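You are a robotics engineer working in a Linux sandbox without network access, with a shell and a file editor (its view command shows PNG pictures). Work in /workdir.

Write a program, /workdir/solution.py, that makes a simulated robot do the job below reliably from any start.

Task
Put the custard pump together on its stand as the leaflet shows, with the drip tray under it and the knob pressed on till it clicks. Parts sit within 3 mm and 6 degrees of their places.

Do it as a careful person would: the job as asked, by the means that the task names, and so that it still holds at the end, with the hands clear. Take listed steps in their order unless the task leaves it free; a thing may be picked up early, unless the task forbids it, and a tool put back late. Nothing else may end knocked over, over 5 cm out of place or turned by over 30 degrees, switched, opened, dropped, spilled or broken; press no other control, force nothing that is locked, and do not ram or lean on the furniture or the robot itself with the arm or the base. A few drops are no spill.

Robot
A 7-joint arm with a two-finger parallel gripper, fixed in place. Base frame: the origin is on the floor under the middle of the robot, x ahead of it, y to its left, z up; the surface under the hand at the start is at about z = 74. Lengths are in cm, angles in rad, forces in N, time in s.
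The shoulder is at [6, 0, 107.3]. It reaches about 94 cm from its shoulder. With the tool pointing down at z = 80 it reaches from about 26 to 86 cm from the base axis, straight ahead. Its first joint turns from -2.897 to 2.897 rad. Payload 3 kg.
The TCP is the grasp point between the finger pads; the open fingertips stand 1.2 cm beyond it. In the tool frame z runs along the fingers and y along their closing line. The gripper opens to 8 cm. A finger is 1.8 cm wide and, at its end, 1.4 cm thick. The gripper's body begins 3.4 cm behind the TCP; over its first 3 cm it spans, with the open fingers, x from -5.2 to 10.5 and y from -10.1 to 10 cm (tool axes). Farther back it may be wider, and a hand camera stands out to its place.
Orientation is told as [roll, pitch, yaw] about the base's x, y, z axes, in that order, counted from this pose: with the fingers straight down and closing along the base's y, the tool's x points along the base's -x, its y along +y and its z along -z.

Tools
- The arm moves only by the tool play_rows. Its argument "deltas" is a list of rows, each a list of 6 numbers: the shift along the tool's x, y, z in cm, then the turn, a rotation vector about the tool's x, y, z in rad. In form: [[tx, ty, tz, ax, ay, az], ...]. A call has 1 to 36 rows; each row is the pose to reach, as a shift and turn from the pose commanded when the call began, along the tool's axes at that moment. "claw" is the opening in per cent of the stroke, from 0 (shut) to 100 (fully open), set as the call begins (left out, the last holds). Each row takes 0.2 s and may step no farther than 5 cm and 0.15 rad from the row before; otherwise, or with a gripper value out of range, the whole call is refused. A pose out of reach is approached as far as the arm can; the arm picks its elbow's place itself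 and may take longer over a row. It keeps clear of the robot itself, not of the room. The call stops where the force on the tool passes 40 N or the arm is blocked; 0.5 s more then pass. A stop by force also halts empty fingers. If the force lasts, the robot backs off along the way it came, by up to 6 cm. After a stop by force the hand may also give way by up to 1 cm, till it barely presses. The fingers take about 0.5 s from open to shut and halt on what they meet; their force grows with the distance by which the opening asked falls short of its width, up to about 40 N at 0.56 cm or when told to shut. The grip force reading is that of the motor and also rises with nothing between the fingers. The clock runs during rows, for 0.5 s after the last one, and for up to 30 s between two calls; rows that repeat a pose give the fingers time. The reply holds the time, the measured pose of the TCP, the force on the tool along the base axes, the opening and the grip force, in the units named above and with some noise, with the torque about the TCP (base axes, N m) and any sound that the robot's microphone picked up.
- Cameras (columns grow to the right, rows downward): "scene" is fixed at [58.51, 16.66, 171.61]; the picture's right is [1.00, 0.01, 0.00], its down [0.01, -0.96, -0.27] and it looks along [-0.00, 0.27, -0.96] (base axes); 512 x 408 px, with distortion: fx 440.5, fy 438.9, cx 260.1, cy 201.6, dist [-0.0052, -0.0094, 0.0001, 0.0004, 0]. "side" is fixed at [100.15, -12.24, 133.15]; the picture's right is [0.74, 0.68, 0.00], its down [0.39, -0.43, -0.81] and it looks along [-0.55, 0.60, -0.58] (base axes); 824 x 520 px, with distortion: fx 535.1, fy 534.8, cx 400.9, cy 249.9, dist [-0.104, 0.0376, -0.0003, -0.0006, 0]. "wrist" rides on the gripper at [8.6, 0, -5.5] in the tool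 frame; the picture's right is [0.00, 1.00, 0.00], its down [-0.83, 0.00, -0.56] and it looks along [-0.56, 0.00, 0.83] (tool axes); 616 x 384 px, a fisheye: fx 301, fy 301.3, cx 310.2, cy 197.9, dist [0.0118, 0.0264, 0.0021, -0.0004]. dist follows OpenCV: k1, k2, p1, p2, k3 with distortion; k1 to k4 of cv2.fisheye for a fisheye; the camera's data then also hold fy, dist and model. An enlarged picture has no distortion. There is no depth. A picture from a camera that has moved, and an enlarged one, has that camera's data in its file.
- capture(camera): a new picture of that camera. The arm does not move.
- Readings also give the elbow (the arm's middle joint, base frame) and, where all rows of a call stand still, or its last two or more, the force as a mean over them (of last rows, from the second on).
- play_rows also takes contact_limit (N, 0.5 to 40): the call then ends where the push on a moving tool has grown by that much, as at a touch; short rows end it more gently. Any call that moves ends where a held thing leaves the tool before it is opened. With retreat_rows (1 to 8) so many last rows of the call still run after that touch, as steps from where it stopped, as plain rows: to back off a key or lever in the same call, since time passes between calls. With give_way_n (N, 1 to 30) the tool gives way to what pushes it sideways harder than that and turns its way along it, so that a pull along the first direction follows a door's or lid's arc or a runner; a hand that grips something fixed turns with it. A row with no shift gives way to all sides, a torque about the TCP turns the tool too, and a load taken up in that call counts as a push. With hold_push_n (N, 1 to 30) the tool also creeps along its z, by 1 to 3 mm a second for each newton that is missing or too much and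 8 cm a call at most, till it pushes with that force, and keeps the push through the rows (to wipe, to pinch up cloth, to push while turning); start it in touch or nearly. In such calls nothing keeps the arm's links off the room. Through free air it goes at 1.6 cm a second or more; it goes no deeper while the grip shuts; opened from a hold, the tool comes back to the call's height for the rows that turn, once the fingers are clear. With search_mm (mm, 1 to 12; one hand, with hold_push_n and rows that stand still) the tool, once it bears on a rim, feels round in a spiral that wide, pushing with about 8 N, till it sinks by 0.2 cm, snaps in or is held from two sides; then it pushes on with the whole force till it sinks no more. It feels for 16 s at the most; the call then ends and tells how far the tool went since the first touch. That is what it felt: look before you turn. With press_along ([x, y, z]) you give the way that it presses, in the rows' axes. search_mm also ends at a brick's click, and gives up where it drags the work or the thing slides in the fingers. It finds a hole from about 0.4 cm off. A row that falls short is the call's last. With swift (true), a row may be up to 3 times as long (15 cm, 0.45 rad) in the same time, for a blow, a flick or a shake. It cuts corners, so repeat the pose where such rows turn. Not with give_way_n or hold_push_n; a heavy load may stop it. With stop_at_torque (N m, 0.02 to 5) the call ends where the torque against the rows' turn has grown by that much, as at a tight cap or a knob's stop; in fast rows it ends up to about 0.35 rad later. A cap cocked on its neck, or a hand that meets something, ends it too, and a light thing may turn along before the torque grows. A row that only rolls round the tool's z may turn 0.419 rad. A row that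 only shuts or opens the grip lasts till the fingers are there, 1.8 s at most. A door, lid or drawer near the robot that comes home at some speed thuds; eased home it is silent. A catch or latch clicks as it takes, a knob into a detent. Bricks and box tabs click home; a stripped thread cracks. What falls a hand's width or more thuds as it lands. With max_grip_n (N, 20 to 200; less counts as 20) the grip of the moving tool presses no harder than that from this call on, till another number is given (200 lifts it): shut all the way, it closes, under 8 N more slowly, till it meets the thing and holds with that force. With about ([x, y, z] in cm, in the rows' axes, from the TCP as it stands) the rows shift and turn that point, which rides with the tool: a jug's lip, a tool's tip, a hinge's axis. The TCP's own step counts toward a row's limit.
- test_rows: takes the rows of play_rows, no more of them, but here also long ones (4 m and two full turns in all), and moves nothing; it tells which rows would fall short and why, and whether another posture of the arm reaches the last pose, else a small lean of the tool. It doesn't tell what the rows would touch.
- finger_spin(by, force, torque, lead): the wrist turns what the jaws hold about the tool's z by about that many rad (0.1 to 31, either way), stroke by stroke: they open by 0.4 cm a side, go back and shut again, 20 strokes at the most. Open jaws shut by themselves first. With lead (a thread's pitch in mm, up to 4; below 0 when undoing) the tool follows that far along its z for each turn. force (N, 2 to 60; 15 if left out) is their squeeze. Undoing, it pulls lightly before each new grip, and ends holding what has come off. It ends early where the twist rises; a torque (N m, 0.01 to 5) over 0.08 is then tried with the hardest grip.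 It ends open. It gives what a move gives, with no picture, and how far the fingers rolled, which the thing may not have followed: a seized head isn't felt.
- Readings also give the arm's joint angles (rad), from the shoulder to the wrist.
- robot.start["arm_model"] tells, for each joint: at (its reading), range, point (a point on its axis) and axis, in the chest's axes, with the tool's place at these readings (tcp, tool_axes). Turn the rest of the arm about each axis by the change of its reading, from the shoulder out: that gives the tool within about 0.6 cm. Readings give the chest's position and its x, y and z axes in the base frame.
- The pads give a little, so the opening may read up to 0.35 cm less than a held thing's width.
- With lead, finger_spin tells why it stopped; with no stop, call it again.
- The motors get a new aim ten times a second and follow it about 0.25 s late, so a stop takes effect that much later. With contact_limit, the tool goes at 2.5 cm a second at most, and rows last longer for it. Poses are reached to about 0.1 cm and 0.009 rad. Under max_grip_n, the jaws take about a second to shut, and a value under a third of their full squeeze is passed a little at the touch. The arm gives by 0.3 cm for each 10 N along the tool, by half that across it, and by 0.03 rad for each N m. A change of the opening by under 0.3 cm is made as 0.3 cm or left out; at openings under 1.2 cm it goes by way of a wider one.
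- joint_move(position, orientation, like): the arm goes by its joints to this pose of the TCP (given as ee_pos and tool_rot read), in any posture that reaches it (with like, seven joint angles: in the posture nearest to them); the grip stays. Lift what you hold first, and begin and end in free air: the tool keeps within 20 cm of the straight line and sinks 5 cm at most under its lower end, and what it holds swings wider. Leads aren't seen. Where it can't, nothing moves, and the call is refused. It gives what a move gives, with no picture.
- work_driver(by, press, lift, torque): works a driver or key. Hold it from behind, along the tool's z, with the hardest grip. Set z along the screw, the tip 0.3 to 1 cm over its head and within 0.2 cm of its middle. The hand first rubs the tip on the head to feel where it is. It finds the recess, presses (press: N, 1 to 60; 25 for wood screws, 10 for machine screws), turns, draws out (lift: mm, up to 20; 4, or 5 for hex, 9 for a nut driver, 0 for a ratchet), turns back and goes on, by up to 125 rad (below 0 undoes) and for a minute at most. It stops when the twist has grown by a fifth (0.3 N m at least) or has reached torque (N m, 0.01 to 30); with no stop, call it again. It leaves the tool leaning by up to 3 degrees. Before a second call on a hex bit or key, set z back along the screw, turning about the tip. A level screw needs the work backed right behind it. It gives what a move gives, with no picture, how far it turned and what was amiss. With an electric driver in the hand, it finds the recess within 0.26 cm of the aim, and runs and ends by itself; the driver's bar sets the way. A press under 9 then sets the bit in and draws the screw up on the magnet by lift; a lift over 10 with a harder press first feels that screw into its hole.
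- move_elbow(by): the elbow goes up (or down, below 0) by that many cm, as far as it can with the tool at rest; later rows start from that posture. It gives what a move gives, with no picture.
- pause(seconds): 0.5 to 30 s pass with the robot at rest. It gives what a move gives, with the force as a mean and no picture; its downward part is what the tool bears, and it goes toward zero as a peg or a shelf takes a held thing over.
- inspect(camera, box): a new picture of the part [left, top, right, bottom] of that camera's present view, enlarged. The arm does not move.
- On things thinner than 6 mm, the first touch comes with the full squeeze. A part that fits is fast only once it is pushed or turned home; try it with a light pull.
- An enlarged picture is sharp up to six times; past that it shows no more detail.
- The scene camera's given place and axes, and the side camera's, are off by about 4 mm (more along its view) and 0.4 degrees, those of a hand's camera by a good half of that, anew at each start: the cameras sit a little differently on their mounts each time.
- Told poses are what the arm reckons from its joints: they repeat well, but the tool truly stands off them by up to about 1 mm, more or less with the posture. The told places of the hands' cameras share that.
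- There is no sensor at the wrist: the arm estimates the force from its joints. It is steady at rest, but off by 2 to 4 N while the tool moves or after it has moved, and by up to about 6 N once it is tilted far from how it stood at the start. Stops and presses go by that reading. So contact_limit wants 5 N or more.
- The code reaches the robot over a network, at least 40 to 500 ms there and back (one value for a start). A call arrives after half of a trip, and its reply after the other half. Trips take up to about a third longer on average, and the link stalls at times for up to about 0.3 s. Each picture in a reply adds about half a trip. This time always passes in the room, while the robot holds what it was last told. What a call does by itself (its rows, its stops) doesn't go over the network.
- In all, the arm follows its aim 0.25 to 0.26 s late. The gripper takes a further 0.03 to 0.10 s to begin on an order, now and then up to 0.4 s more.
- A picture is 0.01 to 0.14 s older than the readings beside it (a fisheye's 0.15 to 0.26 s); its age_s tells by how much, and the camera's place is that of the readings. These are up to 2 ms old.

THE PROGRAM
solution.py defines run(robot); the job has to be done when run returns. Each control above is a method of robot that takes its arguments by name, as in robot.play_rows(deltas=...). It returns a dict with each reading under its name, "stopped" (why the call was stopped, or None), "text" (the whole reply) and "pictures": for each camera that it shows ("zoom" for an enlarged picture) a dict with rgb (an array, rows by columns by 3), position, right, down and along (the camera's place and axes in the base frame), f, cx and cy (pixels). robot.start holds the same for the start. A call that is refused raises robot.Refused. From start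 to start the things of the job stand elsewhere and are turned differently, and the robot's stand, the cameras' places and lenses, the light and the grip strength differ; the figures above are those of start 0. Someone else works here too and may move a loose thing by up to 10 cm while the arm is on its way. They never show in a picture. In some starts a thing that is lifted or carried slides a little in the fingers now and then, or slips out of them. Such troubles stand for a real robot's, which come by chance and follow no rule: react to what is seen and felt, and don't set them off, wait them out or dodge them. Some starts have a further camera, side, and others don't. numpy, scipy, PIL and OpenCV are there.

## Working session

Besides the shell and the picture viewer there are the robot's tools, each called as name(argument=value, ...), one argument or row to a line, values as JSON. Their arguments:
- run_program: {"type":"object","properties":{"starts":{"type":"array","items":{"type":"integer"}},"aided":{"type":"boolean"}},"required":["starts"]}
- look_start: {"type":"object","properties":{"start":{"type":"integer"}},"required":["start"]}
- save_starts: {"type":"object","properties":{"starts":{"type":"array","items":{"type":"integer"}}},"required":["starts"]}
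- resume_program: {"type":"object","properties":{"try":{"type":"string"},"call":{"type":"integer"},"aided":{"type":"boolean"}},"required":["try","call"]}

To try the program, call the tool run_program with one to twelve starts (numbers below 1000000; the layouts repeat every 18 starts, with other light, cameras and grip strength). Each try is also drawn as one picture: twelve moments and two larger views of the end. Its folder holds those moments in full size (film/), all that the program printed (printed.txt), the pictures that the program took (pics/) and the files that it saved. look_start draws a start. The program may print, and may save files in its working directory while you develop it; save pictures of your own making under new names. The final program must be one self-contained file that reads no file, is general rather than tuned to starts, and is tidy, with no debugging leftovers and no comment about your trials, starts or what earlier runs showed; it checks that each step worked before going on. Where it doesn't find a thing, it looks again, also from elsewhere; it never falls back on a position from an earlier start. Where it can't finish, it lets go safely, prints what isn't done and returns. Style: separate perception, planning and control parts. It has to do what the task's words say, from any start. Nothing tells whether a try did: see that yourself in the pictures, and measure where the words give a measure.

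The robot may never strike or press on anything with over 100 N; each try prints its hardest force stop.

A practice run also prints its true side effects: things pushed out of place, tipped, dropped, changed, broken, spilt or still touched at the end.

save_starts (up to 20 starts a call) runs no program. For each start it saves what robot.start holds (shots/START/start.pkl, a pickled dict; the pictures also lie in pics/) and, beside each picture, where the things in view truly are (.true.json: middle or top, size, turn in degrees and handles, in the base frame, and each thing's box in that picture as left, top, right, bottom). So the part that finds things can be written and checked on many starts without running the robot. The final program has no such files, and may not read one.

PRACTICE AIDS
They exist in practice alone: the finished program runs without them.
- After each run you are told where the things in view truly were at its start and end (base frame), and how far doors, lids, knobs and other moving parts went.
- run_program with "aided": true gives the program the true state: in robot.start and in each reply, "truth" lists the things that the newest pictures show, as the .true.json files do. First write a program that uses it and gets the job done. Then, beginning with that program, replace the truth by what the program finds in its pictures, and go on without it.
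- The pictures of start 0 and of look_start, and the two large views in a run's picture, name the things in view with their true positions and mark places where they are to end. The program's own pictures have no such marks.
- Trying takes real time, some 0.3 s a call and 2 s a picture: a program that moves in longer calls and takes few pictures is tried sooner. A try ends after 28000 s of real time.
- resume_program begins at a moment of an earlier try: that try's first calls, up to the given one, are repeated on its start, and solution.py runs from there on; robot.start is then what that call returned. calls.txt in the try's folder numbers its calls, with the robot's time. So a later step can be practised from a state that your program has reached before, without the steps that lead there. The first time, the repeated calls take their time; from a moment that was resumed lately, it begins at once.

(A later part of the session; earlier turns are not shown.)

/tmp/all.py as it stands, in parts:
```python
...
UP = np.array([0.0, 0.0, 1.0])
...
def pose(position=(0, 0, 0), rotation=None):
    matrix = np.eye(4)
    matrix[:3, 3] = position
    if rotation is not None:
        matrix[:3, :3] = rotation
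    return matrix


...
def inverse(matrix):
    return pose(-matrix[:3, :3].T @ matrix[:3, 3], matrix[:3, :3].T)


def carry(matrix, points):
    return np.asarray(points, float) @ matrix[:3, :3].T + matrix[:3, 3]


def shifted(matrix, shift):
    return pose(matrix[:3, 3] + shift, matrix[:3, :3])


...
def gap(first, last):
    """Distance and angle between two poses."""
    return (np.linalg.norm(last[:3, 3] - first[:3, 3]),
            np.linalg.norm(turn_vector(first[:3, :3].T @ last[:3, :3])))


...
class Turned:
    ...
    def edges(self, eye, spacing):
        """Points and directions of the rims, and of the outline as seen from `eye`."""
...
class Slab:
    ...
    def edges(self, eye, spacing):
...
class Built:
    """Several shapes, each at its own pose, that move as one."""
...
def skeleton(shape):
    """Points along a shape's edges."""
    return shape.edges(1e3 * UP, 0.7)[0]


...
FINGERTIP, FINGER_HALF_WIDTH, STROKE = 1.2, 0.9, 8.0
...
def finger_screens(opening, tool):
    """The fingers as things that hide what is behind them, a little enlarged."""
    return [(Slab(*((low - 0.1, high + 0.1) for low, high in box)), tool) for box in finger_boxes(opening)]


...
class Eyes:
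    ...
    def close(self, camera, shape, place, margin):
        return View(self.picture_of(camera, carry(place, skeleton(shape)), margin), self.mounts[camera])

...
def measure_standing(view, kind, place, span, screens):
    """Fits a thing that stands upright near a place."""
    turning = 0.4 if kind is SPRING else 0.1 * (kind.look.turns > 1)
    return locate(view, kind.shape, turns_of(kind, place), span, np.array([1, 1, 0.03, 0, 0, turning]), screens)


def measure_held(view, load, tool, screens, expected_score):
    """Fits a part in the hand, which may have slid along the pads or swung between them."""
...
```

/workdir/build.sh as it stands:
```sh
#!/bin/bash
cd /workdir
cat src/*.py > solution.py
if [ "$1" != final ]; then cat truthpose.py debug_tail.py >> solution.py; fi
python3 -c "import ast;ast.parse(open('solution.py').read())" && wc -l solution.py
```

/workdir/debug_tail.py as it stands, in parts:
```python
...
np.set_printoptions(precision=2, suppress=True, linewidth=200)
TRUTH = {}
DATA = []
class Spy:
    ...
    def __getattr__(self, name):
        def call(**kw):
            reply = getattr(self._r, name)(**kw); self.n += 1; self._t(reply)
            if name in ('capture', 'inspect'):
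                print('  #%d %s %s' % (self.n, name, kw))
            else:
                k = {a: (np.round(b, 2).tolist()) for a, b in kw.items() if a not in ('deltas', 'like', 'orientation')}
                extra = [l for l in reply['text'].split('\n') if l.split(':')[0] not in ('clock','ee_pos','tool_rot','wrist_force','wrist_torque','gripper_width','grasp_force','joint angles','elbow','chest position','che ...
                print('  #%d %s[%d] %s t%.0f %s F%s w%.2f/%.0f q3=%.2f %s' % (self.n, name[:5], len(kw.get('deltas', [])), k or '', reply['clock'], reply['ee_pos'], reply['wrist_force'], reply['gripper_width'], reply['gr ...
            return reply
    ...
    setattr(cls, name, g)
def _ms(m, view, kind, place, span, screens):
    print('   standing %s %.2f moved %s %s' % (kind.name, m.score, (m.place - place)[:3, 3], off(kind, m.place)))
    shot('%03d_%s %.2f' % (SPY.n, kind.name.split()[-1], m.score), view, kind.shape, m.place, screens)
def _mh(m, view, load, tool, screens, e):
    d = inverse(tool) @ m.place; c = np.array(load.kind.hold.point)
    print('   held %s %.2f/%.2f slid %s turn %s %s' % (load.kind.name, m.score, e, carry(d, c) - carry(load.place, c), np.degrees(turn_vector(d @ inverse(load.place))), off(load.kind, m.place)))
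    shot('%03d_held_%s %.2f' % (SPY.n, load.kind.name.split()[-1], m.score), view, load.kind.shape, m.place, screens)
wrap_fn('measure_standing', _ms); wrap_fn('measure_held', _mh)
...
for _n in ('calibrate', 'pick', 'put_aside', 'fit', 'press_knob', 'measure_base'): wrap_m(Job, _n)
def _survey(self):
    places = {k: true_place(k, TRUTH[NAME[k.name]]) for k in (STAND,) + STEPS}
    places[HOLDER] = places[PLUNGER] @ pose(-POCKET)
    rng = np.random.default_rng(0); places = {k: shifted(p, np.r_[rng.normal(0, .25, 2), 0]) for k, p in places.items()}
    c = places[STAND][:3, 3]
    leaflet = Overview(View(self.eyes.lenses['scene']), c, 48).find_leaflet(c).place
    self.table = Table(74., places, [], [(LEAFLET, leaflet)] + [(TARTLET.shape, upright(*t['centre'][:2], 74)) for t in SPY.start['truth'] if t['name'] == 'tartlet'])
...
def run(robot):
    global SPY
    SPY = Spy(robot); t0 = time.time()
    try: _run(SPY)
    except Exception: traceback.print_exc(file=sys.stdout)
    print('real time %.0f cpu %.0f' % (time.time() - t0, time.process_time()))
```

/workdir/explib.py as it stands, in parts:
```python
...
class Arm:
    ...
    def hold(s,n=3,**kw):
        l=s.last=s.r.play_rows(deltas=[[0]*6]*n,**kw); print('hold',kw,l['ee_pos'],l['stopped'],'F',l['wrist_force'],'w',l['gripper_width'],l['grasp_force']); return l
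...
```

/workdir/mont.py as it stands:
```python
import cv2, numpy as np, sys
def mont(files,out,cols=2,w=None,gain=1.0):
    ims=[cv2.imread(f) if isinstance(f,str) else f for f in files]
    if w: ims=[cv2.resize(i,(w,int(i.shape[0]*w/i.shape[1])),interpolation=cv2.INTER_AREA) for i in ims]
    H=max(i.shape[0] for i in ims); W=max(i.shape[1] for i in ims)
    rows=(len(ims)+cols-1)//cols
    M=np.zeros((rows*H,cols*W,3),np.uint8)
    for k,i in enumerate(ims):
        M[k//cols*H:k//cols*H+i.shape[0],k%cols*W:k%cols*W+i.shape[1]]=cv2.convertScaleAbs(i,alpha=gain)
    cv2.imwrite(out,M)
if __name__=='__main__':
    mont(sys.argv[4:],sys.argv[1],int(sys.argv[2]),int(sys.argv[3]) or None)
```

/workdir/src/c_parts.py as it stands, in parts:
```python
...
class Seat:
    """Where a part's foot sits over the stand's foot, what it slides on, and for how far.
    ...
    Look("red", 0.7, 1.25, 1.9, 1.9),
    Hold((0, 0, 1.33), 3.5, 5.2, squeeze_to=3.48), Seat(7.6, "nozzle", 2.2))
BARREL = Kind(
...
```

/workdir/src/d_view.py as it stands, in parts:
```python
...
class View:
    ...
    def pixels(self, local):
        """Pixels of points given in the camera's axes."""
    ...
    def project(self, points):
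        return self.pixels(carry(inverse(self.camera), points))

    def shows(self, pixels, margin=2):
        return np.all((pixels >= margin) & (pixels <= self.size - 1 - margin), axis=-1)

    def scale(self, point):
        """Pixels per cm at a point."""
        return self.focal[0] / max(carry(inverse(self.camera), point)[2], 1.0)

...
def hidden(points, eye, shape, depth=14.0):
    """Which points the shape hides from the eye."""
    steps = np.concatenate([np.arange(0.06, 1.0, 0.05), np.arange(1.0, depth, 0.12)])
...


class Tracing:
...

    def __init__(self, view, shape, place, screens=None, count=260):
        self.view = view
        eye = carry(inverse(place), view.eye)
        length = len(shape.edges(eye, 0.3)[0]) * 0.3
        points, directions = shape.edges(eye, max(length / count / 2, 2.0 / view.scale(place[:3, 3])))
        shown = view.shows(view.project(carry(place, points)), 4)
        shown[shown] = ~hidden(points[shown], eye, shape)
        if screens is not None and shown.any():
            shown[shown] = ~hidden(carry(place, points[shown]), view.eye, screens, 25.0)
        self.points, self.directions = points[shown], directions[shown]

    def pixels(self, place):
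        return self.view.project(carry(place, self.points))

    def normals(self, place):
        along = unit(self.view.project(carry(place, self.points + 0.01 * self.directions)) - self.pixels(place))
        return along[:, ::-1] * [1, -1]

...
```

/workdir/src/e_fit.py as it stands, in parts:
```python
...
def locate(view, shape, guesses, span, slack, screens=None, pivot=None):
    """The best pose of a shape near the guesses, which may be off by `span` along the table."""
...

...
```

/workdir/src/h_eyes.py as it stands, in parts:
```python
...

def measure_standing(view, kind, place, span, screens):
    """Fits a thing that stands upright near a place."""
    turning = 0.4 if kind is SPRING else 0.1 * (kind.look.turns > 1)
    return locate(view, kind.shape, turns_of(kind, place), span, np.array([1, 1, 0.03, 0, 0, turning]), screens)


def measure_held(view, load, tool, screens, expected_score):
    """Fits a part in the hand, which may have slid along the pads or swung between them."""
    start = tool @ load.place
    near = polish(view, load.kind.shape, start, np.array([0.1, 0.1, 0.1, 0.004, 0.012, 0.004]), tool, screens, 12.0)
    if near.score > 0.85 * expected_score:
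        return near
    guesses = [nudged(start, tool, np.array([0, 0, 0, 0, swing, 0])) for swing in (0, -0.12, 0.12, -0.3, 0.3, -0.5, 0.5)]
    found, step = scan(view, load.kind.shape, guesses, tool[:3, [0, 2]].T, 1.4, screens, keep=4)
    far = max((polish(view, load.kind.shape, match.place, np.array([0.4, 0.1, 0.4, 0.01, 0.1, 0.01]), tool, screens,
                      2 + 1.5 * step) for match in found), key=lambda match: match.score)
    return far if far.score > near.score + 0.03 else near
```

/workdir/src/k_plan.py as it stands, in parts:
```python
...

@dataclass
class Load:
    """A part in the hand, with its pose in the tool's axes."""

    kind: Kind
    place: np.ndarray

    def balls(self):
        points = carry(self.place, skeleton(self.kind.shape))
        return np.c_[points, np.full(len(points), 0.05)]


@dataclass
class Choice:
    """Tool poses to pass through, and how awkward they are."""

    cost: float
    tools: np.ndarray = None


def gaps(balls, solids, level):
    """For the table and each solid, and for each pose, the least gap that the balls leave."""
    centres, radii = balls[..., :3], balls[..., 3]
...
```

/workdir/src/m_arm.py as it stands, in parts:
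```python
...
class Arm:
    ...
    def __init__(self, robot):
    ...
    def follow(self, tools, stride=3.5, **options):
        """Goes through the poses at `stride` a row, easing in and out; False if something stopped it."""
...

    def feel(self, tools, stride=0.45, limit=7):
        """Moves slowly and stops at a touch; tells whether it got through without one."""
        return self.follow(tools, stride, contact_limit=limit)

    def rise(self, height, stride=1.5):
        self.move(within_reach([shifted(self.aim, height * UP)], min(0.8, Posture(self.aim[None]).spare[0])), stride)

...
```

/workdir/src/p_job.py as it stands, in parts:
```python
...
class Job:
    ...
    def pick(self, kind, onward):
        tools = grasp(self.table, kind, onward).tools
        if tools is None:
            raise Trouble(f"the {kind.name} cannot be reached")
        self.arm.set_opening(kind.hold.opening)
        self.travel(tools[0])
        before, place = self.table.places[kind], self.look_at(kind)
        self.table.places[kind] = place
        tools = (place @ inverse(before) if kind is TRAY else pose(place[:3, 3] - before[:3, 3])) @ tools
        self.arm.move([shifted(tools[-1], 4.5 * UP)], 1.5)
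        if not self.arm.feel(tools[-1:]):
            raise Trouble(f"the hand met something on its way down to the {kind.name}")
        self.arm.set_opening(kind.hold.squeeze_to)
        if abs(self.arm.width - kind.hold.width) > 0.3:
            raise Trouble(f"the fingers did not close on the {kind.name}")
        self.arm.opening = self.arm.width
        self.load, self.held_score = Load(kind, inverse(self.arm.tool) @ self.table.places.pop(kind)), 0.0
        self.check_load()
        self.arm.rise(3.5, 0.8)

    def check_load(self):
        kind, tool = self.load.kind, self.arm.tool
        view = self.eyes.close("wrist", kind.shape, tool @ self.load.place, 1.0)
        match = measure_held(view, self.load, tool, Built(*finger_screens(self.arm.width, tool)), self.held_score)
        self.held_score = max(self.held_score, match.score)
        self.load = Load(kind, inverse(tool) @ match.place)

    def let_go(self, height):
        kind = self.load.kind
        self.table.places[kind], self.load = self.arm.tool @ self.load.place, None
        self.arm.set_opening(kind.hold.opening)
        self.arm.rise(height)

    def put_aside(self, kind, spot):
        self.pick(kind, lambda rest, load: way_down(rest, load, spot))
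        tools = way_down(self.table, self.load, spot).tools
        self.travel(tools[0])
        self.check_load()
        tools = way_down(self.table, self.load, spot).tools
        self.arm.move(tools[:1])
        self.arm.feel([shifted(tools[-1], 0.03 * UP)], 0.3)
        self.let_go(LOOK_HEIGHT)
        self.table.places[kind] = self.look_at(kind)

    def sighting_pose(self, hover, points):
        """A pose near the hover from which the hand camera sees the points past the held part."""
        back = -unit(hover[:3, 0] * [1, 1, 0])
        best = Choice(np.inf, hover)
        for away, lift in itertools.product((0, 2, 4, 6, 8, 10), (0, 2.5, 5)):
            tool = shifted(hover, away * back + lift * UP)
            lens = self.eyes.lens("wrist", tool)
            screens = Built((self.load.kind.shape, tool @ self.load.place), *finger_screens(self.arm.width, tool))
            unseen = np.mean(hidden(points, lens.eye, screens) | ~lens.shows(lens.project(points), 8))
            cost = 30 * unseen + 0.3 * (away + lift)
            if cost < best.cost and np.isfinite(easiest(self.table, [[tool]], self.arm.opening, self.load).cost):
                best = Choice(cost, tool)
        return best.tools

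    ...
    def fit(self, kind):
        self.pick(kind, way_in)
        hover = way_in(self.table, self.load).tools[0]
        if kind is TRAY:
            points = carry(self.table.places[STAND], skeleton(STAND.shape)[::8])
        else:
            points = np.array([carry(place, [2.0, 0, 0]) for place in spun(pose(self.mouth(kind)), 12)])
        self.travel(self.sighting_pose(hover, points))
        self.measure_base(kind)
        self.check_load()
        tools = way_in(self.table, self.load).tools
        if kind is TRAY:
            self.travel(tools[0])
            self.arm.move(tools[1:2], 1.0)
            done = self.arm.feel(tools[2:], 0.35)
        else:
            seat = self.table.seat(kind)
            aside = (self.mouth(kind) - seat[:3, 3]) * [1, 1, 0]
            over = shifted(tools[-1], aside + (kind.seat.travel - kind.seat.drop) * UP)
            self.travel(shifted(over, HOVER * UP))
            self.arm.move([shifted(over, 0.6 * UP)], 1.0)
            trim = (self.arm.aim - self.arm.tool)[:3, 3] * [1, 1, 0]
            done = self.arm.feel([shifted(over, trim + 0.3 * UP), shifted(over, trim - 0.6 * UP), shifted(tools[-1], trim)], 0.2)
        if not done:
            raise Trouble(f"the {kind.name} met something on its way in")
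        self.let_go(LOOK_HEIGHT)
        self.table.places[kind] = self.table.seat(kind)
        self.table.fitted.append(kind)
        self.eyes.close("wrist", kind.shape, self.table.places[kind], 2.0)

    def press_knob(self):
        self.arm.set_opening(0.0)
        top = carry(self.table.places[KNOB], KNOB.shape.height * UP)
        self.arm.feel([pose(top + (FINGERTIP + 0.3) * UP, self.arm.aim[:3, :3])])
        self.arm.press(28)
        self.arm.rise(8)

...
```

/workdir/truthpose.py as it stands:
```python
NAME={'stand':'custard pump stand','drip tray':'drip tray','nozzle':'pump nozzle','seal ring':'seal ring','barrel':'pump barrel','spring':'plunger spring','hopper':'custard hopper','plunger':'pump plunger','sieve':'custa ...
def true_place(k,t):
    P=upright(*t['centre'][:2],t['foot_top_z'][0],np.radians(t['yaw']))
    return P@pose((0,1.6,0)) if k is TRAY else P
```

run_program(
  starts=[1],
  aided=true,
)

```text
start 1: the program ran to its end; ended at 56 s after 32 calls; force stops 0; side effects: cp tray is still touched; picture: runs/008_start1/film.png
truly, at the start (base frame, cm): custard pump stand middle [58.8, 44.6, 77.8], turned -45.0 degrees; drip tray middle [48.2, 29.8, 74.9], turned -65.0 degrees; pump nozzle middle [49.0, 50.4, 76.4], turned -123.0 degrees; seal ring middle [62.2, 25.5, 74.4], turned -151.0 degrees; pump barrel middle [83.4, 30.3, 76.6], turned 99.0 degrees; plunger spring middle [62.5, 16.6, 75.3], turned 162.0 degrees; custard hopper middle [43.6, 59.8, 77.6], turned -59.0 degrees; pump plunger middle [70.6, 31.3, 80.1], turned -40.0 degrees; custard sieve middle [27.2, 54.1, 75.0], turned -74.0 degrees; hopper lid middle [37.4, 40.5, 75.3], turned -93.0 degrees; plunger knob middle [68.5, 21.3, 75.3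], turned -179.0 degrees; tartlet middle [73.8, 5.2, 75.5], turned 135.0 degrees; tartlet middle [79.8, 11.2, 75.5], turned -175.0 degrees
truly, at the end (base frame, cm): custard pump stand middle [58.8, 44.6, 77.8], turned -45.0 degrees; drip tray middle [56.3, 42.1, 76.4], turned -44.0 degrees; pump nozzle middle [49.0, 50.4, 76.4], turned -123.0 degrees; seal ring middle [62.2, 25.5, 74.4], turned -151.0 degrees; pump barrel middle [83.4, 30.3, 76.6], turned 99.0 degrees; plunger spring middle [62.5, 16.6, 75.3], turned 162.0 degrees; custard hopper middle [43.6, 59.8, 77.6], turned -59.0 degrees; pump plunger middle [70.6, 31.3, 80.1], turned -40.0 degrees; custard sieve middle [27.2, 54.1, 75.0], turned -74.0 degrees; hopper lid middle [37.4, 40.5, 75.3], turned -93.0 degrees; plunger knob middle [68.5, 21.3, 75.3], turned -179.0 degrees; pump parts holder middle [68.4, 33.1, 75.1], turned -40.0 degrees; custard pump leaflet middle [73.5, 59.9, 87.3], turned -44.0 degrees; tartlet middle [79.8, 11.2, 75.5], turned -175.0 degrees; narrow tray middle [82.7, 14.1, 74.4], turned -45.0 degrees; tartlet middle [85.7, 17.1, 75.5], turned -125.0 degrees
, 1.0] w3.20/0 q3=0.07 
  #18 joint[0] {'position': [37.95, 42.15, 84.99]} t31 [37.96, 42.11, 85.06] F[-3.1, 1.0, 2.0] w3.20/0 q3=0.03 
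  #19 joint[0] {'position': [44.35, 27.96, 84.99]} t34 [44.33, 27.97, 84.99] F[-0.9, 1.5, -0.9] w3.20/0 q3=-0.00 
  #20 play_[4]  t36 [44.38, 27.95, 82.73] F[-0.7, 2.2, 1.5] w3.20/0 q3=-0.02 
  #21 inspect {'camera': 'wrist', 'box': [214, 114, 405, 305]}
   standing drip tray 0.45 moved [-0.11 -0.18  0.04] err [ 0.05 -0.15  0.04] tilt 0.0/0 yaw -0.2
  #22 play_[5]  t38 [44.3, 27.78, 80.25] F[-2.3, 0.7, 0.2] w3.20/0 q3=-0.05 
  #23 play_[12] {'contact_limit': 7} t41 [44.26, 27.78, 75.71] F[-3.1, 2.2, 0.9] w3.20/0 q3=-0.08 
  #24 play_[1] {'claw': 0.0} t42 [44.26, 27.78, 75.71] F[-3.2, 2.2, 0.9] w1.35/28 q3=-0.08 
  #25 inspect {'camera': 'wrist', 'box': [196, 156, 424, 384]}
   held drip tray 0.31/0.00 slid [-0.08  0.01  0.07] turn [ 0.02 -0.51  0.01] err [ 0.13 -0.1   0.03] tilt 0.5/0 yaw -0.3
  #26 play_[6]  t44 [44.22, 27.77, 79.26] F[-0.7, 1.6, -1.2] w1.35/28 q3=-0.06 
  #27 play_[9]  t46 [48.05, 33.71, 86.29] F[-0.8, 0.9, -0.6] w1.35/28 q3=0.15 
MEASURE_BASE drip tray (after #27)
  #28 inspect {'camera': 'wrist', 'box': [208, 181, 411, 384]}
   standing stand 0.43 moved [ 0.15 -0.02 -0.03] err [ 0.18 -0.05 -0.03] tilt 0.0/0 yaw 0.0
  #29 inspect {'camera': 'wrist', 'box': [197, 157, 423, 384]}
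   held drip tray 0.29/0.31 slid [ 0.09 -0.04 -0.05] turn [-0.03  0.45  0.07] err [ 0.07 -0.18 -0.01] tilt 0.2/0 yaw -0.1
  #30 play_[5]  t48 [48.22, 33.82, 81.28] F[-1.4, 1.7, 1.8] w1.35/28 q3=0.11 
  #31 play_[6]  t50 [48.23, 33.84, 77.3] F[-2.2, 1.5, 0.6] w1.35/28 q3=0.08 
  #32 play_[23] {'contact_limit': 7} t56 [53.35, 38.94, 77.31] F[-1.6, 2.0, 1.6] w1.35/28 q3=0.09 stopped in row 23: the force on the tool changed by as much as was asked; the commanded pose now lies on the row's line, as far along as the tool got
TROUBLE in fit the drip tray met something on its way in
Traceback (most recent call last):
  File "solution.py", line 1573, in run
    try: _run(SPY)
         ~~~~^^^^^
  File "solution.py", line 1500, in run
    job.assemble()
    ~~~~~~~~~~~~^^
  File "solution.py", line 1493, in assemble
    self.fit(kind)
    ~~~~~~~~^^^^^^
  File "solution.py", line 1547, in g
    try: return f(self, *a, **k)
                ~^^^^^^^^^^^^^^^
  File "solution.py", line 1475, in fit
    raise Trouble(f"the {kind.name} met something on its way in")
<run_path>.Trouble: the drip tray met something on its way in
real time 42 cpu 7
```

```bash
cd /workdir && head -32 runs/008_start1/printed.txt | cut -c1-200; ls runs/008_start1; python3 mont.py pics/a.png 4 460 runs/008_start1/fit_*.jpg
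```

```text
CALIBRATE  (after #0)
  #1 joint[0] {'position': [46.68, 30.29, 100.92]} t3 [46.67, 30.3, 100.94] F[-1.5, 1.4, 1.9] w7.99/0 q3=0.06 
  #2 joint[0] {'position': [27.06, 54.02, 100.92]} t5 [27.12, 53.97, 100.88] F[-1.6, -0.5, 0.5] w7.99/0 q3=0.06 
  #3 play_[8]  t8 [27.09, 54.09, 85.06] F[-1.3, 1.7, 1.1] w7.99/0 q3=0.03 
  #4 inspect {'camera': 'wrist', 'box': [202, 52, 416, 266]}
  #5 joint[0] {'position': [27.06, 54.02, 85.0]} t11 [27.07, 54.02, 85.04] F[-1.1, 1.6, 1.6] w7.99/0 q3=0.04 
  #6 inspect {'camera': 'wrist', 'box': [203, 52, 417, 266]}
  #7 play_[5]  t13 [27.02, 54.01, 90.98] F[-0.9, 0.0, 1.2] w7.99/0 q3=0.06 
  #8 joint[0] {'position': [27.07, 54.02, 91.0]} t14 [27.06, 54.04, 90.97] F[-1.2, 1.6, 0.1] w7.99/0 q3=0.03 
  #9 joint[0] {'position': [27.06, 54.02, 91.0]} t16 [27.09, 53.98, 91.02] F[0.1, 0.9, 1.2] w7.99/0 q3=0.01 
  #10 inspect {'camera': 'wrist', 'box': [234, 131, 385, 282]}
  #11 joint[0] {'position': [27.08, 54.0, 91.02]} t18 [27.1, 54.0, 91.03] F[-2.8, 1.9, 0.1] w7.99/0 q3=0.04 
  #12 joint[0] {'position': [27.06, 54.02, 91.02]} t20 [27.06, 53.98, 91.03] F[0.2, 0.6, -0.4] w7.99/0 q3=0.08 
  #13 play_[5]  t22 [27.1, 54.08, 84.96] F[-1.1, 1.6, 2.8] w7.99/0 q3=0.04 
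  #14 inspect {'camera': 'wrist', 'box': [204, 54, 418, 268]}
  #15 joint[0] {'position': [27.06, 54.02, 85.0]} t24 [27.12, 54.03, 84.99] F[-1.6, 0.2, 1.1] w7.99/0 q3=0.07 
  #16 inspect {'camera': 'wrist', 'box': [203, 53, 417, 267]}
   mount [ 0.03  0.12 -0.23] [ 0.17 -0.12  0.  ] place [27.34 53.97 74.06] wobble 0.017
FIT drip tray (after #16)
PICK drip tray (after #16)
  #17 play_[1] {'claw': 40.0} t28 [27.1, 54.03, 84.98] F[-1.5, 0.3, 1.0] w3.20/0 q3=0.07 
  #18 joint[0] {'position': [37.95, 42.15, 84.99]} t31 [37.96, 42.11, 85.06] F[-3.1, 1.0, 2.0] w3.20/0 q3=0.03 
  #19 joint[0] {'position': [44.35, 27.96, 84.99]} t34 [44.33, 27.97, 84.99] F[-0.9, 1.5, -0.9] w3.20/0 q3=-0.00 
  #20 play_[4]  t36 [44.38, 27.95, 82.73] F[-0.7, 2.2, 1.5] w3.20/0 q3=-0.02 
  #21 inspect {'camera': 'wrist', 'box': [214, 114, 405, 305]}
   standing drip tray 0.45 moved [-0.11 -0.18  0.04] err [ 0.05 -0.15  0.04] tilt 0.0/0 yaw -0.2
  #22 play_[5]  t38 [44.3, 27.78, 80.25] F[-2.3, 0.7, 0.2] w3.20/0 q3=-0.05 
  #23 play_[12] {'contact_limit': 7} t41 [44.26, 27.78, 75.71] F[-3.1, 2.2, 0.9] w3.20/0 q3=-0.08 
  #24 play_[1] {'claw': 0.0} t42 [44.26, 27.78, 75.71] F[-3.2, 2.2, 0.9] w1.35/28 q3=-0.08 
  #25 inspect {'camera': 'wrist', 'box': [196, 156, 424, 384]}
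   held drip tray 0.31/0.00 slid [-0.08  0.01  0.07] turn [ 0.02 -0.51  0.01] err [ 0.13 -0.1   0.03] tilt 0.5/0 yaw -0.3
  #26 play_[6]  t44 [44.22, 27.77, 79.26] F[-0.7, 1.6, -1.2] w1.35/28 q3=-0.06 
calls.txt
film
film.png
fit_021_tray.jpg
fit_025_held_tray.jpg
fit_028_stand.jpg
fit_029_held_tray.jpg
pics
printed.txt
solution.py
```

View /workdir/pics/a.png

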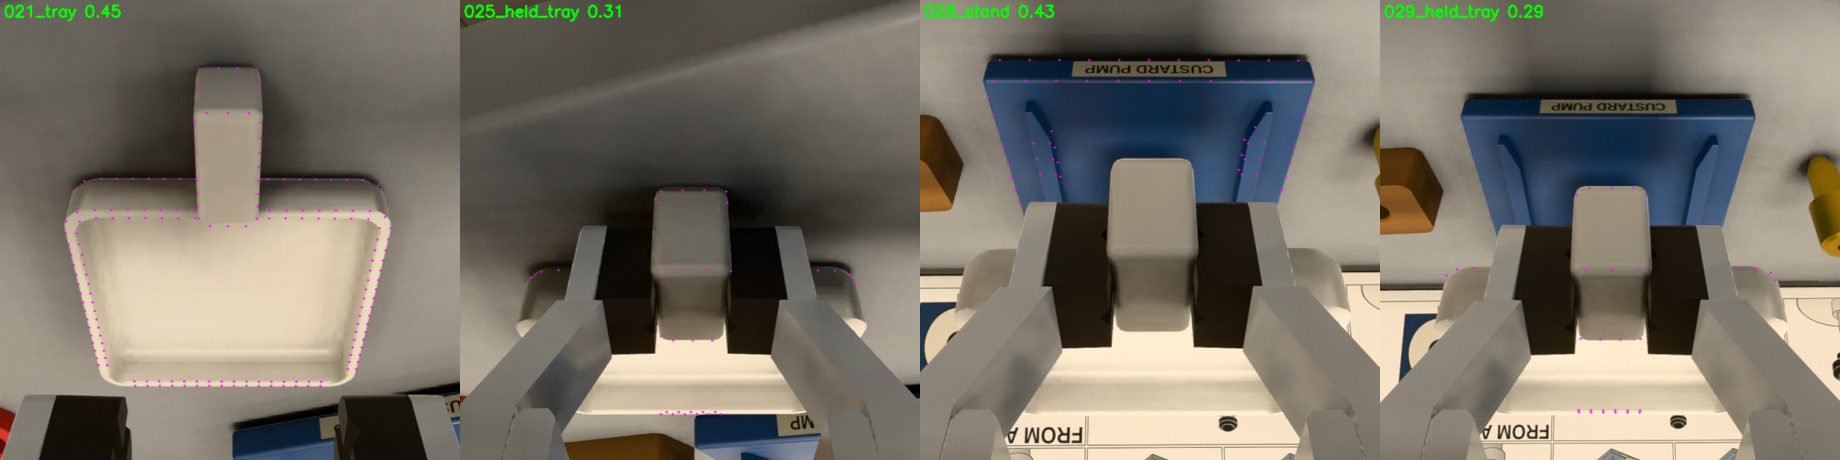

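```bash
cd /workdir && python3 - <<'EOF'
s=open('src/d_view.py').read()
old=s[s.index("    def __init__(self, view, shape, place, screens=None, count=260):"):s.index("    def pixels(self, place):")]
s=s.replace(old,'''    def __init__(self, view, shape, place, screens=None, count=260):
        self.view = view
        eye = carry(inverse(place), view.eye)
        finest = 2.0 / view.scale(place[:3, 3])
        spacing = max(len(skeleton(shape)) * 0.7 / count, finest)
        for _ in range(2):
            points, directions = shape.edges(eye, spacing)
            shown = view.shows(view.project(carry(place, points)), 4)
            shown[shown] = ~hidden(points[shown], eye, shape)
            if screens is not None and shown.any():
                shown[shown] = ~hidden(carry(place, points[shown]), view.eye, screens, 25.0)
            self.points, self.directions, self.share = points[shown], directions[shown], shown.mean()
            if len(self.points) > 0.6 * count or spacing < 1.3 * finest:
                break
            spacing = max(spacing * max(len(self.points) / count, 0.15), finest)

''')
open('src/d_view.py','w').write(s)
s=open('src/m_arm.py').read()
old=s[s.index("    def feel("):s.index("    def rise(")]
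s=s.replace(old,'''    def feel(self, goal, stride=0.45, limit=7):
        """Moves slowly toward a pose until it is there or held up; tells the distance still to go."""
        left = np.inf
        while not self.follow([goal], stride, contact_limit=limit):
            before, left = left, gap(self.tool, goal)[0]
            if left < 0.12 or before - left < 0.12:
                return left
        return 0.0

''')
open('src/m_arm.py','w').write(s)
s=open('src/p_job.py').read()
s=s.replace("if not self.arm.feel(tools[-1:]):","if self.arm.feel(tools[-1]) > 0.25:")
s=s.replace("self.arm.feel([shifted(tools[-1], 0.03 * UP)], 0.3)","self.arm.feel(shifted(tools[-1], 0.03 * UP), 0.3)")
s=s.replace("done = self.arm.feel(tools[2:], 0.35)","done = all(self.arm.feel(tool, 0.35) < 0.3 for tool in tools[2:])")
s=s.replace("done = self.arm.feel([shifted(over, trim + 0.3 * UP), shifted(over, trim - 0.6 * UP), shifted(tools[-1], trim)], 0.2)",
"done = self.arm.feel(shifted(over, trim - 0.7 * UP), 0.2) < 0.15 and self.arm.feel(shifted(tools[-1], trim), 0.3) < 0.3")
s=s.replace("self.arm.feel([pose(top + (FINGERTIP + 0.3) * UP, self.arm.aim[:3, :3])])","self.arm.feel(pose(top + (FINGERTIP + 0.3) * UP, self.arm.aim[:3, :3]))")
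s=s.replace("itertools.product((0, 2, 4, 6, 8, 10), (0, 2.5, 5))","itertools.product((0, 2, 4, 6, 8, 11, 15, 20), (0, 2.5, 5, 9, 13))")
s=s.replace("cost = 30 * unseen + 0.3 * (away + lift)","cost = 30 * unseen + 0.2 * (away + lift)")
s=s.replace('''        self.load, self.held_score = Load(kind, inverse(self.arm.tool) @ self.table.places.pop(kind)), 0.0
        self.check_load()
''','''        self.load = Load(kind, inverse(self.arm.tool) @ self.table.places.pop(kind))
        self.check_load(True)
''')
old=s[s.index("    def check_load"):s.index("    def let_go")]
s=s.replace(old,'''    def check_load(self, standing=False):
        kind, tool = self.load.kind, self.arm.tool
        view = self.eyes.close("wrist", kind.shape, tool @ self.load.place, 1.0)
        screens = Built(*finger_screens(self.arm.width, tool))
        if standing:
            match = measure_standing(view, kind, tool @ self.load.place, 0.3, screens)
            self.held_score = match.score
        else:
            match = measure_held(view, self.load, tool, screens, self.held_score)
            distance, angle = gap(tool @ self.load.place @ pose(kind.hold.point), match.place @ pose(kind.hold.point))
            if distance < 0.13 and angle < 0.02:
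                return
        self.load = Load(kind, inverse(tool) @ match.place)

''')
open('src/p_job.py','w').write(s)
s=open('debug_tail.py').read()
s=s.replace("TRUTH = {}","_LOG = open('log.txt', 'w'); _print = print\ndef print(*a, **k): _print(*a, file=_LOG, flush=True)\nTRUTH = {}")
s=s.replace("traceback.print_exc(file=sys.stdout)","print(traceback.format_exc()); _print(traceback.format_exc()[-200:])")
s=s.replace("if a not in ('deltas', 'like', 'orientation')","if a not in ('deltas', 'like', 'orientation', 'position')")
s=s.replace("print('  #%d %s %s' % (self.n, name, kw))","print('  #%d %s %s' % (self.n, name, kw['camera']))")
s=s.replace("' | '.join(extra)","' | '.join(extra).replace(\"the force on the tool changed by as much as was asked; the commanded pose now lies on the row's line, as far along as the tool got\", 'CONTACT')")
open('debug_tail.py','w').write(s)
EOF
./build.sh
```

```text
1594 solution.py
```

run_program(
  starts=[1],
  aided=true,
)

```text
start 1: the program ran to its end; ended at 113 s after 71 calls; force stops 0; side effects: cp seal is still touched; picture: runs/009_start1/film.png
truly, at the start (base frame, cm): custard pump stand middle [58.8, 44.6, 77.8], turned -45.0 degrees; drip tray middle [48.2, 29.8, 74.9], turned -65.0 degrees; pump nozzle middle [49.0, 50.4, 76.4], turned -123.0 degrees; seal ring middle [62.2, 25.5, 74.4], turned -151.0 degrees; pump barrel middle [83.4, 30.3, 76.6], turned 99.0 degrees; plunger spring middle [62.5, 16.6, 75.3], turned 162.0 degrees; custard hopper middle [43.6, 59.8, 77.6], turned -59.0 degrees; pump plunger middle [70.6, 31.3, 80.1], turned -40.0 degrees; custard sieve middle [27.2, 54.1, 75.0], turned -74.0 degrees; hopper lid middle [37.4, 40.5, 75.3], turned -93.0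 degrees; plunger knob middle [68.5, 21.3, 75.3], turned -179.0 degrees; tartlet middle [73.8, 5.2, 75.5], turned 135.0 degrees; tartlet middle [79.8, 11.2, 75.5], turned -175.0 degrees
truly, at the end (base frame, cm): custard pump stand middle [58.8, 44.6, 77.8], turned -45.0 degrees; drip tray middle [56.2, 42.0, 76.4], turned -45.0 degrees; pump nozzle middle [57.4, 43.2, 81.4], turned -178.0 degrees; seal ring middle [57.4, 43.2, 83.3], turned -124.0 degrees; pump barrel middle [83.4, 30.3, 76.6], turned 99.0 degrees; plunger spring middle [62.5, 16.6, 75.3], turned 162.0 degrees; custard hopper middle [43.6, 59.8, 77.6], turned -59.0 degrees; pump plunger middle [70.6, 31.3, 80.1], turned -40.0 degrees; custard sieve middle [27.2, 54.1, 75.0], turned -74.0 degrees; hopper lid middle [37.4, 40.5, 75.3], turned -93.0 degrees; plunger knob middle [68.5, 21.3, 75.3], turned -179.0 degrees; pump parts holder middle [68.4, 33.1, 75.1], turned -40.0 degrees; custard pump leaflet middle [73.5, 59.9, 87.3], turned -44.0 degrees; tartlet middle [85.7, 17.1, 75.5], turned -125.0 degrees; narrow tray middle [82.7, 14.1, 74.4], turned -45.0 degrees; tartlet middle [79.8, 11.2, 75.5], turned -175.0 degrees
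               ~^^^^^^^^^^^^^^^
  File "solution.py", line 1492, in fit
    raise Trouble(f"the {kind.name} met something on its way in")
<run_path>.Trouble: the seal ring met something on its way in
```

```bash
cd /workdir && tail -n +27 runs/009_start1/log.txt | cut -c1-200 | head -75; python3 mont.py pics/a.png 5 380 runs/009_start1/fit_*.jpg
```

```text
  #22 play_[5]  t37 [44.21, 27.75, 80.15] F[-0.6, 1.5, 0.8] w3.20/0 q3=-0.06 
  #23 play_[12] {'contact_limit': 7} t40 [44.24, 27.77, 75.7] F[-1.8, 1.7, 0.7] w3.20/0 q3=-0.08 
  #24 play_[1] {'claw': 0.0} t41 [44.24, 27.76, 75.7] F[-1.9, 1.6, 0.7] w1.35/28 q3=-0.08 
  #25 inspect wrist
   standing drip tray 0.29 moved [ 0.08  0.03 -0.05] err [ 0.15 -0.15 -0.09] tilt 0.0/0 yaw -0.0
  #26 play_[6]  t43 [44.2, 27.73, 79.19] F[-1.2, 1.7, -1.1] w1.35/28 q3=-0.07 
  #27 play_[10]  t46 [48.0, 33.77, 90.4] F[-1.0, 1.2, -0.4] w1.35/28 q3=0.08 
MEASURE_BASE drip tray (after #27)
  #28 inspect wrist
   standing stand 0.34 moved [ 0.1  -0.13 -0.02] err [ 0.14 -0.16 -0.02] tilt 0.0/0 yaw -0.6
  #29 inspect wrist
   held drip tray 0.29/0.29 slid [ 0.09  0.03 -0.03] turn [-0.01 -0.12 -0.06] err [ 0.01 -0.09 -0.07] tilt 0.2/0 yaw 0.2
  #30 play_[6]  t49 [47.99, 33.75, 81.3] F[-0.8, 0.0, 0.0] w1.35/28 q3=0.06 
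  #31 play_[6]  t51 [47.97, 33.69, 77.34] F[-1.2, 0.8, -0.5] w1.35/28 q3=0.04 
  #32 play_[22] {'contact_limit': 7} t56 [53.09, 38.73, 77.41] F[-1.0, 1.2, 0.8] w1.35/28 q3=0.04 
  #33 play_[2] {'contact_limit': 7} t57 [53.08, 38.72, 77.22] F[-0.8, 1.7, 0.9] w1.35/28 q3=0.04 
  #34 play_[1] {'claw': 40.0} t58 [53.08, 38.72, 77.22] F[-0.9, 1.6, 1.1] w3.23/0 q3=0.04 
  #35 play_[8]  t60 [53.1, 38.81, 84.17] F[-1.2, 2.3, 0.5] w3.23/0 q3=0.07 
  #36 inspect wrist
FIT nozzle (after #36)
PICK nozzle (after #36)
  #37 play_[1] {'claw': 47.5} t62 [53.1, 38.81, 84.16] F[-1.2, 2.4, 0.5] w3.83/0 q3=0.07 
  #38 joint[0]  t64 [48.86, 50.5, 85.26] F[-1.4, 0.7, 0.7] w3.83/0 q3=-0.01 
  #39 inspect wrist
   standing nozzle 0.36 moved [ 0.13 -0.26 -0.04] err [-0.01 -0.17 -0.04] tilt 0.0/0
  #40 play_[5]  t66 [49.0, 50.26, 82.83] F[-0.2, 2.6, 1.2] w3.83/0 q3=-0.00 
  #41 play_[12] {'contact_limit': 7} t69 [49.01, 50.25, 78.31] F[-0.5, 1.7, 0.2] w3.83/0 q3=0.00 
  #42 play_[1] {'claw': 0.0} t70 [49.0, 50.25, 78.31] F[-0.3, 1.7, 0.2] w2.34/28 q3=0.00 
  #43 inspect wrist
   standing nozzle 0.34 moved [-0.    0.02  0.01] err [ 0.09 -0.15 -0.03] tilt 0.0/0
  #44 play_[6]  t72 [48.98, 50.23, 81.81] F[-2.0, 0.0, -0.4] w2.34/28 q3=0.01 
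  #45 play_[16]  t76 [57.53, 43.05, 89.99] F[-2.1, 0.5, 0.6] w2.34/28 q3=-0.19 
MEASURE_BASE nozzle (after #45)
  #46 inspect wrist
   standing stand 0.38 moved [-0.07 -0.02 -0.02] err [ 0.06 -0.18 -0.04] tilt 0.0/0 yaw -0.3
  #47 inspect wrist
   held nozzle 0.41/0.34 slid [ 0.03 -0.03  0.01] turn [0.25 0.08 0.  ] err [ 0.04 -0.09 -0.07] tilt 0.4/1
  #48 play_[4]  t78 [57.45, 42.98, 89.95] F[-1.8, 0.6, 0.6] w2.34/28 q3=-0.19 
  #49 play_[5]  t79 [57.48, 43.0, 86.52] F[-0.4, 0.9, -0.2] w2.34/28 q3=-0.18 
  #50 play_[8] {'contact_limit': 7} t81 [57.44, 42.99, 85.25] F[-1.1, 0.7, -0.1] w2.34/28 q3=-0.17 
  #51 play_[8] {'contact_limit': 7} t84 [57.43, 42.97, 83.33] F[-2.1, 1.5, 0.3] w2.34/28 q3=-0.19 
  #52 play_[1] {'claw': 47.5} t84 [57.43, 42.97, 83.34] F[-2.1, 1.3, 1.1] w3.83/0 q3=-0.19 
  #53 play_[8]  t87 [57.42, 42.97, 90.31] F[-1.2, 1.9, -0.1] w3.83/0 q3=-0.20 
  #54 inspect wrist
FIT seal ring (after #54)
PICK seal ring (after #54)
  #55 play_[1] {'claw': 65.0} t89 [57.42, 42.98, 90.31] F[-1.2, 2.0, -0.2] w5.25/0 q3=-0.20 
  #56 joint[0]  t91 [62.51, 25.74, 90.31] F[-0.6, 1.5, -0.6] w5.25/0 q3=0.00 
  #57 play_[6]  t93 [62.55, 25.71, 82.3] F[-1.4, 0.0, 1.9] w5.25/0 q3=0.00 
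  #58 inspect wrist
   standing seal ring 0.41 moved [-0.37 -0.32 -0.02] err [-0.05 -0.09 -0.02] tilt 0.0/0
  #59 play_[5]  t95 [62.17, 25.38, 79.81] F[-1.3, 0.4, 1.3] w5.25/0 q3=0.00 
  #60 play_[12] {'contact_limit': 7} t98 [62.18, 25.41, 75.26] F[-2.3, 1.5, 0.5] w5.25/0 q3=0.00 
  #61 play_[1] {'claw': 43.5} t99 [62.19, 25.41, 75.28] F[-2.1, 1.5, 0.8] w3.46/1 q3=0.00 
  #62 inspect wrist
   standing seal ring 0.22 moved [ 0.05 -0.13  0.  ] err [ 0.01 -0.22 -0.02] tilt 0.0/0
  #63 play_[6]  t101 [62.18, 25.38, 78.81] F[-1.5, 1.1, -0.4] w3.46/1 q3=0.00 
  #64 play_[12]  t104 [57.42, 43.15, 88.96] F[-1.1, 0.4, 1.8] w3.46/1 q3=0.15 
MEASURE_BASE seal ring (after #64)
  #65 inspect wrist
   standing nozzle 0.42 moved [-0.    0.   -0.01] err [ 0.04 -0.09 -0.05] tilt 0.0/0
  #66 inspect wrist
   held seal ring 0.20/0.22 slid [ 0.03 -0.01  0.  ] turn [-0.01 -0.17  0.  ] err [ 0.09 -0.18 -0.04] tilt 0.1/0
  #67 play_[4]  t106 [57.45, 43.12, 88.96] F[-1.1, 0.5, 1.8] w3.46/1 q3=0.15 
  #68 play_[5]  t108 [57.45, 43.13, 85.55] F[-2.0, 1.8, 1.1] w3.46/1 q3=0.15 
  #69 play_[8] {'contact_limit': 7} t110 [57.41, 43.07, 84.27] F[-0.5, 1.2, 2.2] w3.53/3 q3=0.14 
  #70 play_[7] {'contact_limit': 7} t112 [57.38, 43.07, 83.4] F[-1.7, 1.1, 1.4] w3.70/9 q3=0.14 stopped in row 7: CONTACT
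  #71 play_[3] {'contact_limit': 7} t113 [57.39, 43.07, 83.4] F[-1.6, 1.0, 1.5] w3.70/10 q3=0.14 stopped in row 3: CONTACT
TROUBLE in fit the seal ring met something on its way in
Traceback (most recent call last):
  File "solution.py", line 1592, in run
    try: _run(SPY)
         ~~~~^^^^^
  File "solution.py", line 1517, in run
    job.assemble()
```

View /workdir/pics/a.png

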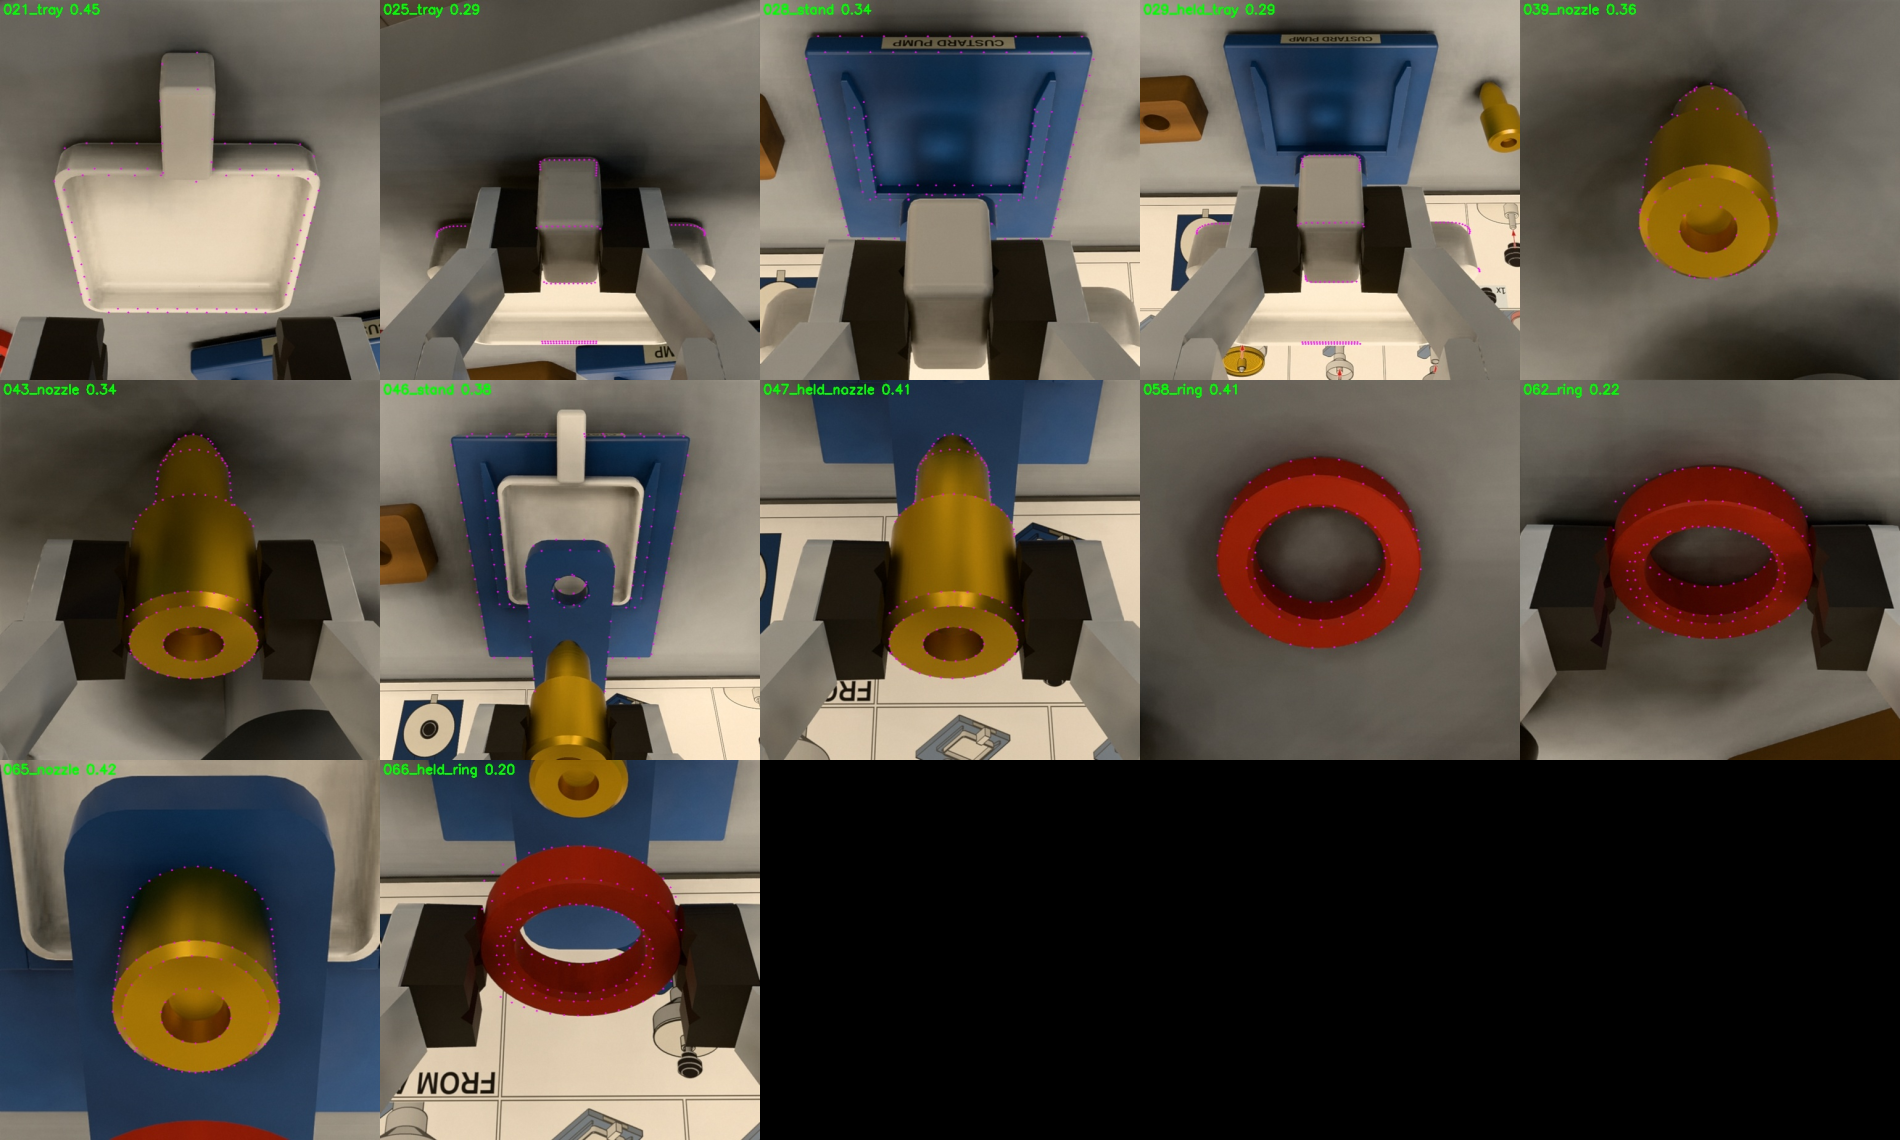

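```bash
cd /workdir && python3 - <<'EOF'
s=open('src/c_parts.py').read()
s=s.replace('Seat(7.6, "nozzle", 2.2))','Seat(7.6, "nozzle", 2.2, drop=1.5))')
open('src/c_parts.py','w').write(s)
s=open('src/k_plan.py').read()
old=s[s.index("@dataclass\nclass Load"):s.index("@dataclass\nclass Choice")]
s=s.replace(old,'')
open('src/k_plan.py','w').write(s)
s=open('src/g_table.py').read()
s=s.replace('''@dataclass
class Table:''','''@dataclass
class Load:
    """A part in the hand, with its pose in the tool's axes."""

    kind: Kind
    place: np.ndarray

    def shape(self):
        """The part's shape; a soft one is squashed between the pads."""
        if not self.kind.hold.squeeze_to:
            return self.kind.shape
        squash = np.diag([1, self.kind.hold.squeeze_to / 2 / self.kind.shape.radius, 1, 1])
        spin = pose(rotation=self.place[:3, :3])
        return Built((self.kind.shape, spin.T @ squash @ spin))

    def balls(self):
        points = carry(self.place, skeleton(self.kind.shape))
        return np.c_[points, np.full(len(points), 0.05)]


@dataclass
class Table:''')
open('src/g_table.py','w').write(s)
s=open('src/h_eyes.py').read()
s=s.replace("def measure_standing(view, kind, place, span, screens):","def measure_standing(view, kind, place, span, screens, shape=None):")
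s=s.replace("return locate(view, kind.shape, turns_of","return locate(view, shape or kind.shape, turns_of")
s=s.replace("    start = tool @ load.place\n","    start, shape = tool @ load.place, load.shape()\n").replace("view, load.kind.shape,","view, shape,")
open('src/h_eyes.py','w').write(s)
s=open('src/p_job.py').read()
s=s.replace("tool @ self.load.place, 0.3, screens)","tool @ self.load.place, 0.3, screens, self.load.shape())")
open('src/p_job.py','w').write(s)
s=open('src/d_view.py').read()
s=s.replace("len(skeleton(shape)) * 0.7 / count","len(skeleton(shape)) * 0.35 / count")
open('src/d_view.py','w').write(s)
s=open('debug_tail.py').read()
s=s.replace("def _ms(m, view, kind, place, span, screens):","def _ms(m, view, kind, place, span, screens, shape=None):").replace("view, kind.shape, m.place, screens)","view, shape or kind.shape, m.place, screens)").replace("view, load.kind.shape, m.place","view, load.shape(), m.place")
s=s.replace("def _survey(self):","""_fit = Job.fit
def _fit2(self, kind):
    _fit(self, kind); t = TRUTH[NAME[kind.name]]; print('   SEATED', kind.name, t['centre'], t['foot_top_z'], t['tilt'], 'stand', TRUTH[NAME['stand']]['centre'])
Job.fit = _fit2
def _survey(self):""")
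open('debug_tail.py','w').write(s)
EOF
./build.sh
```

```text
1606 solution.py
```

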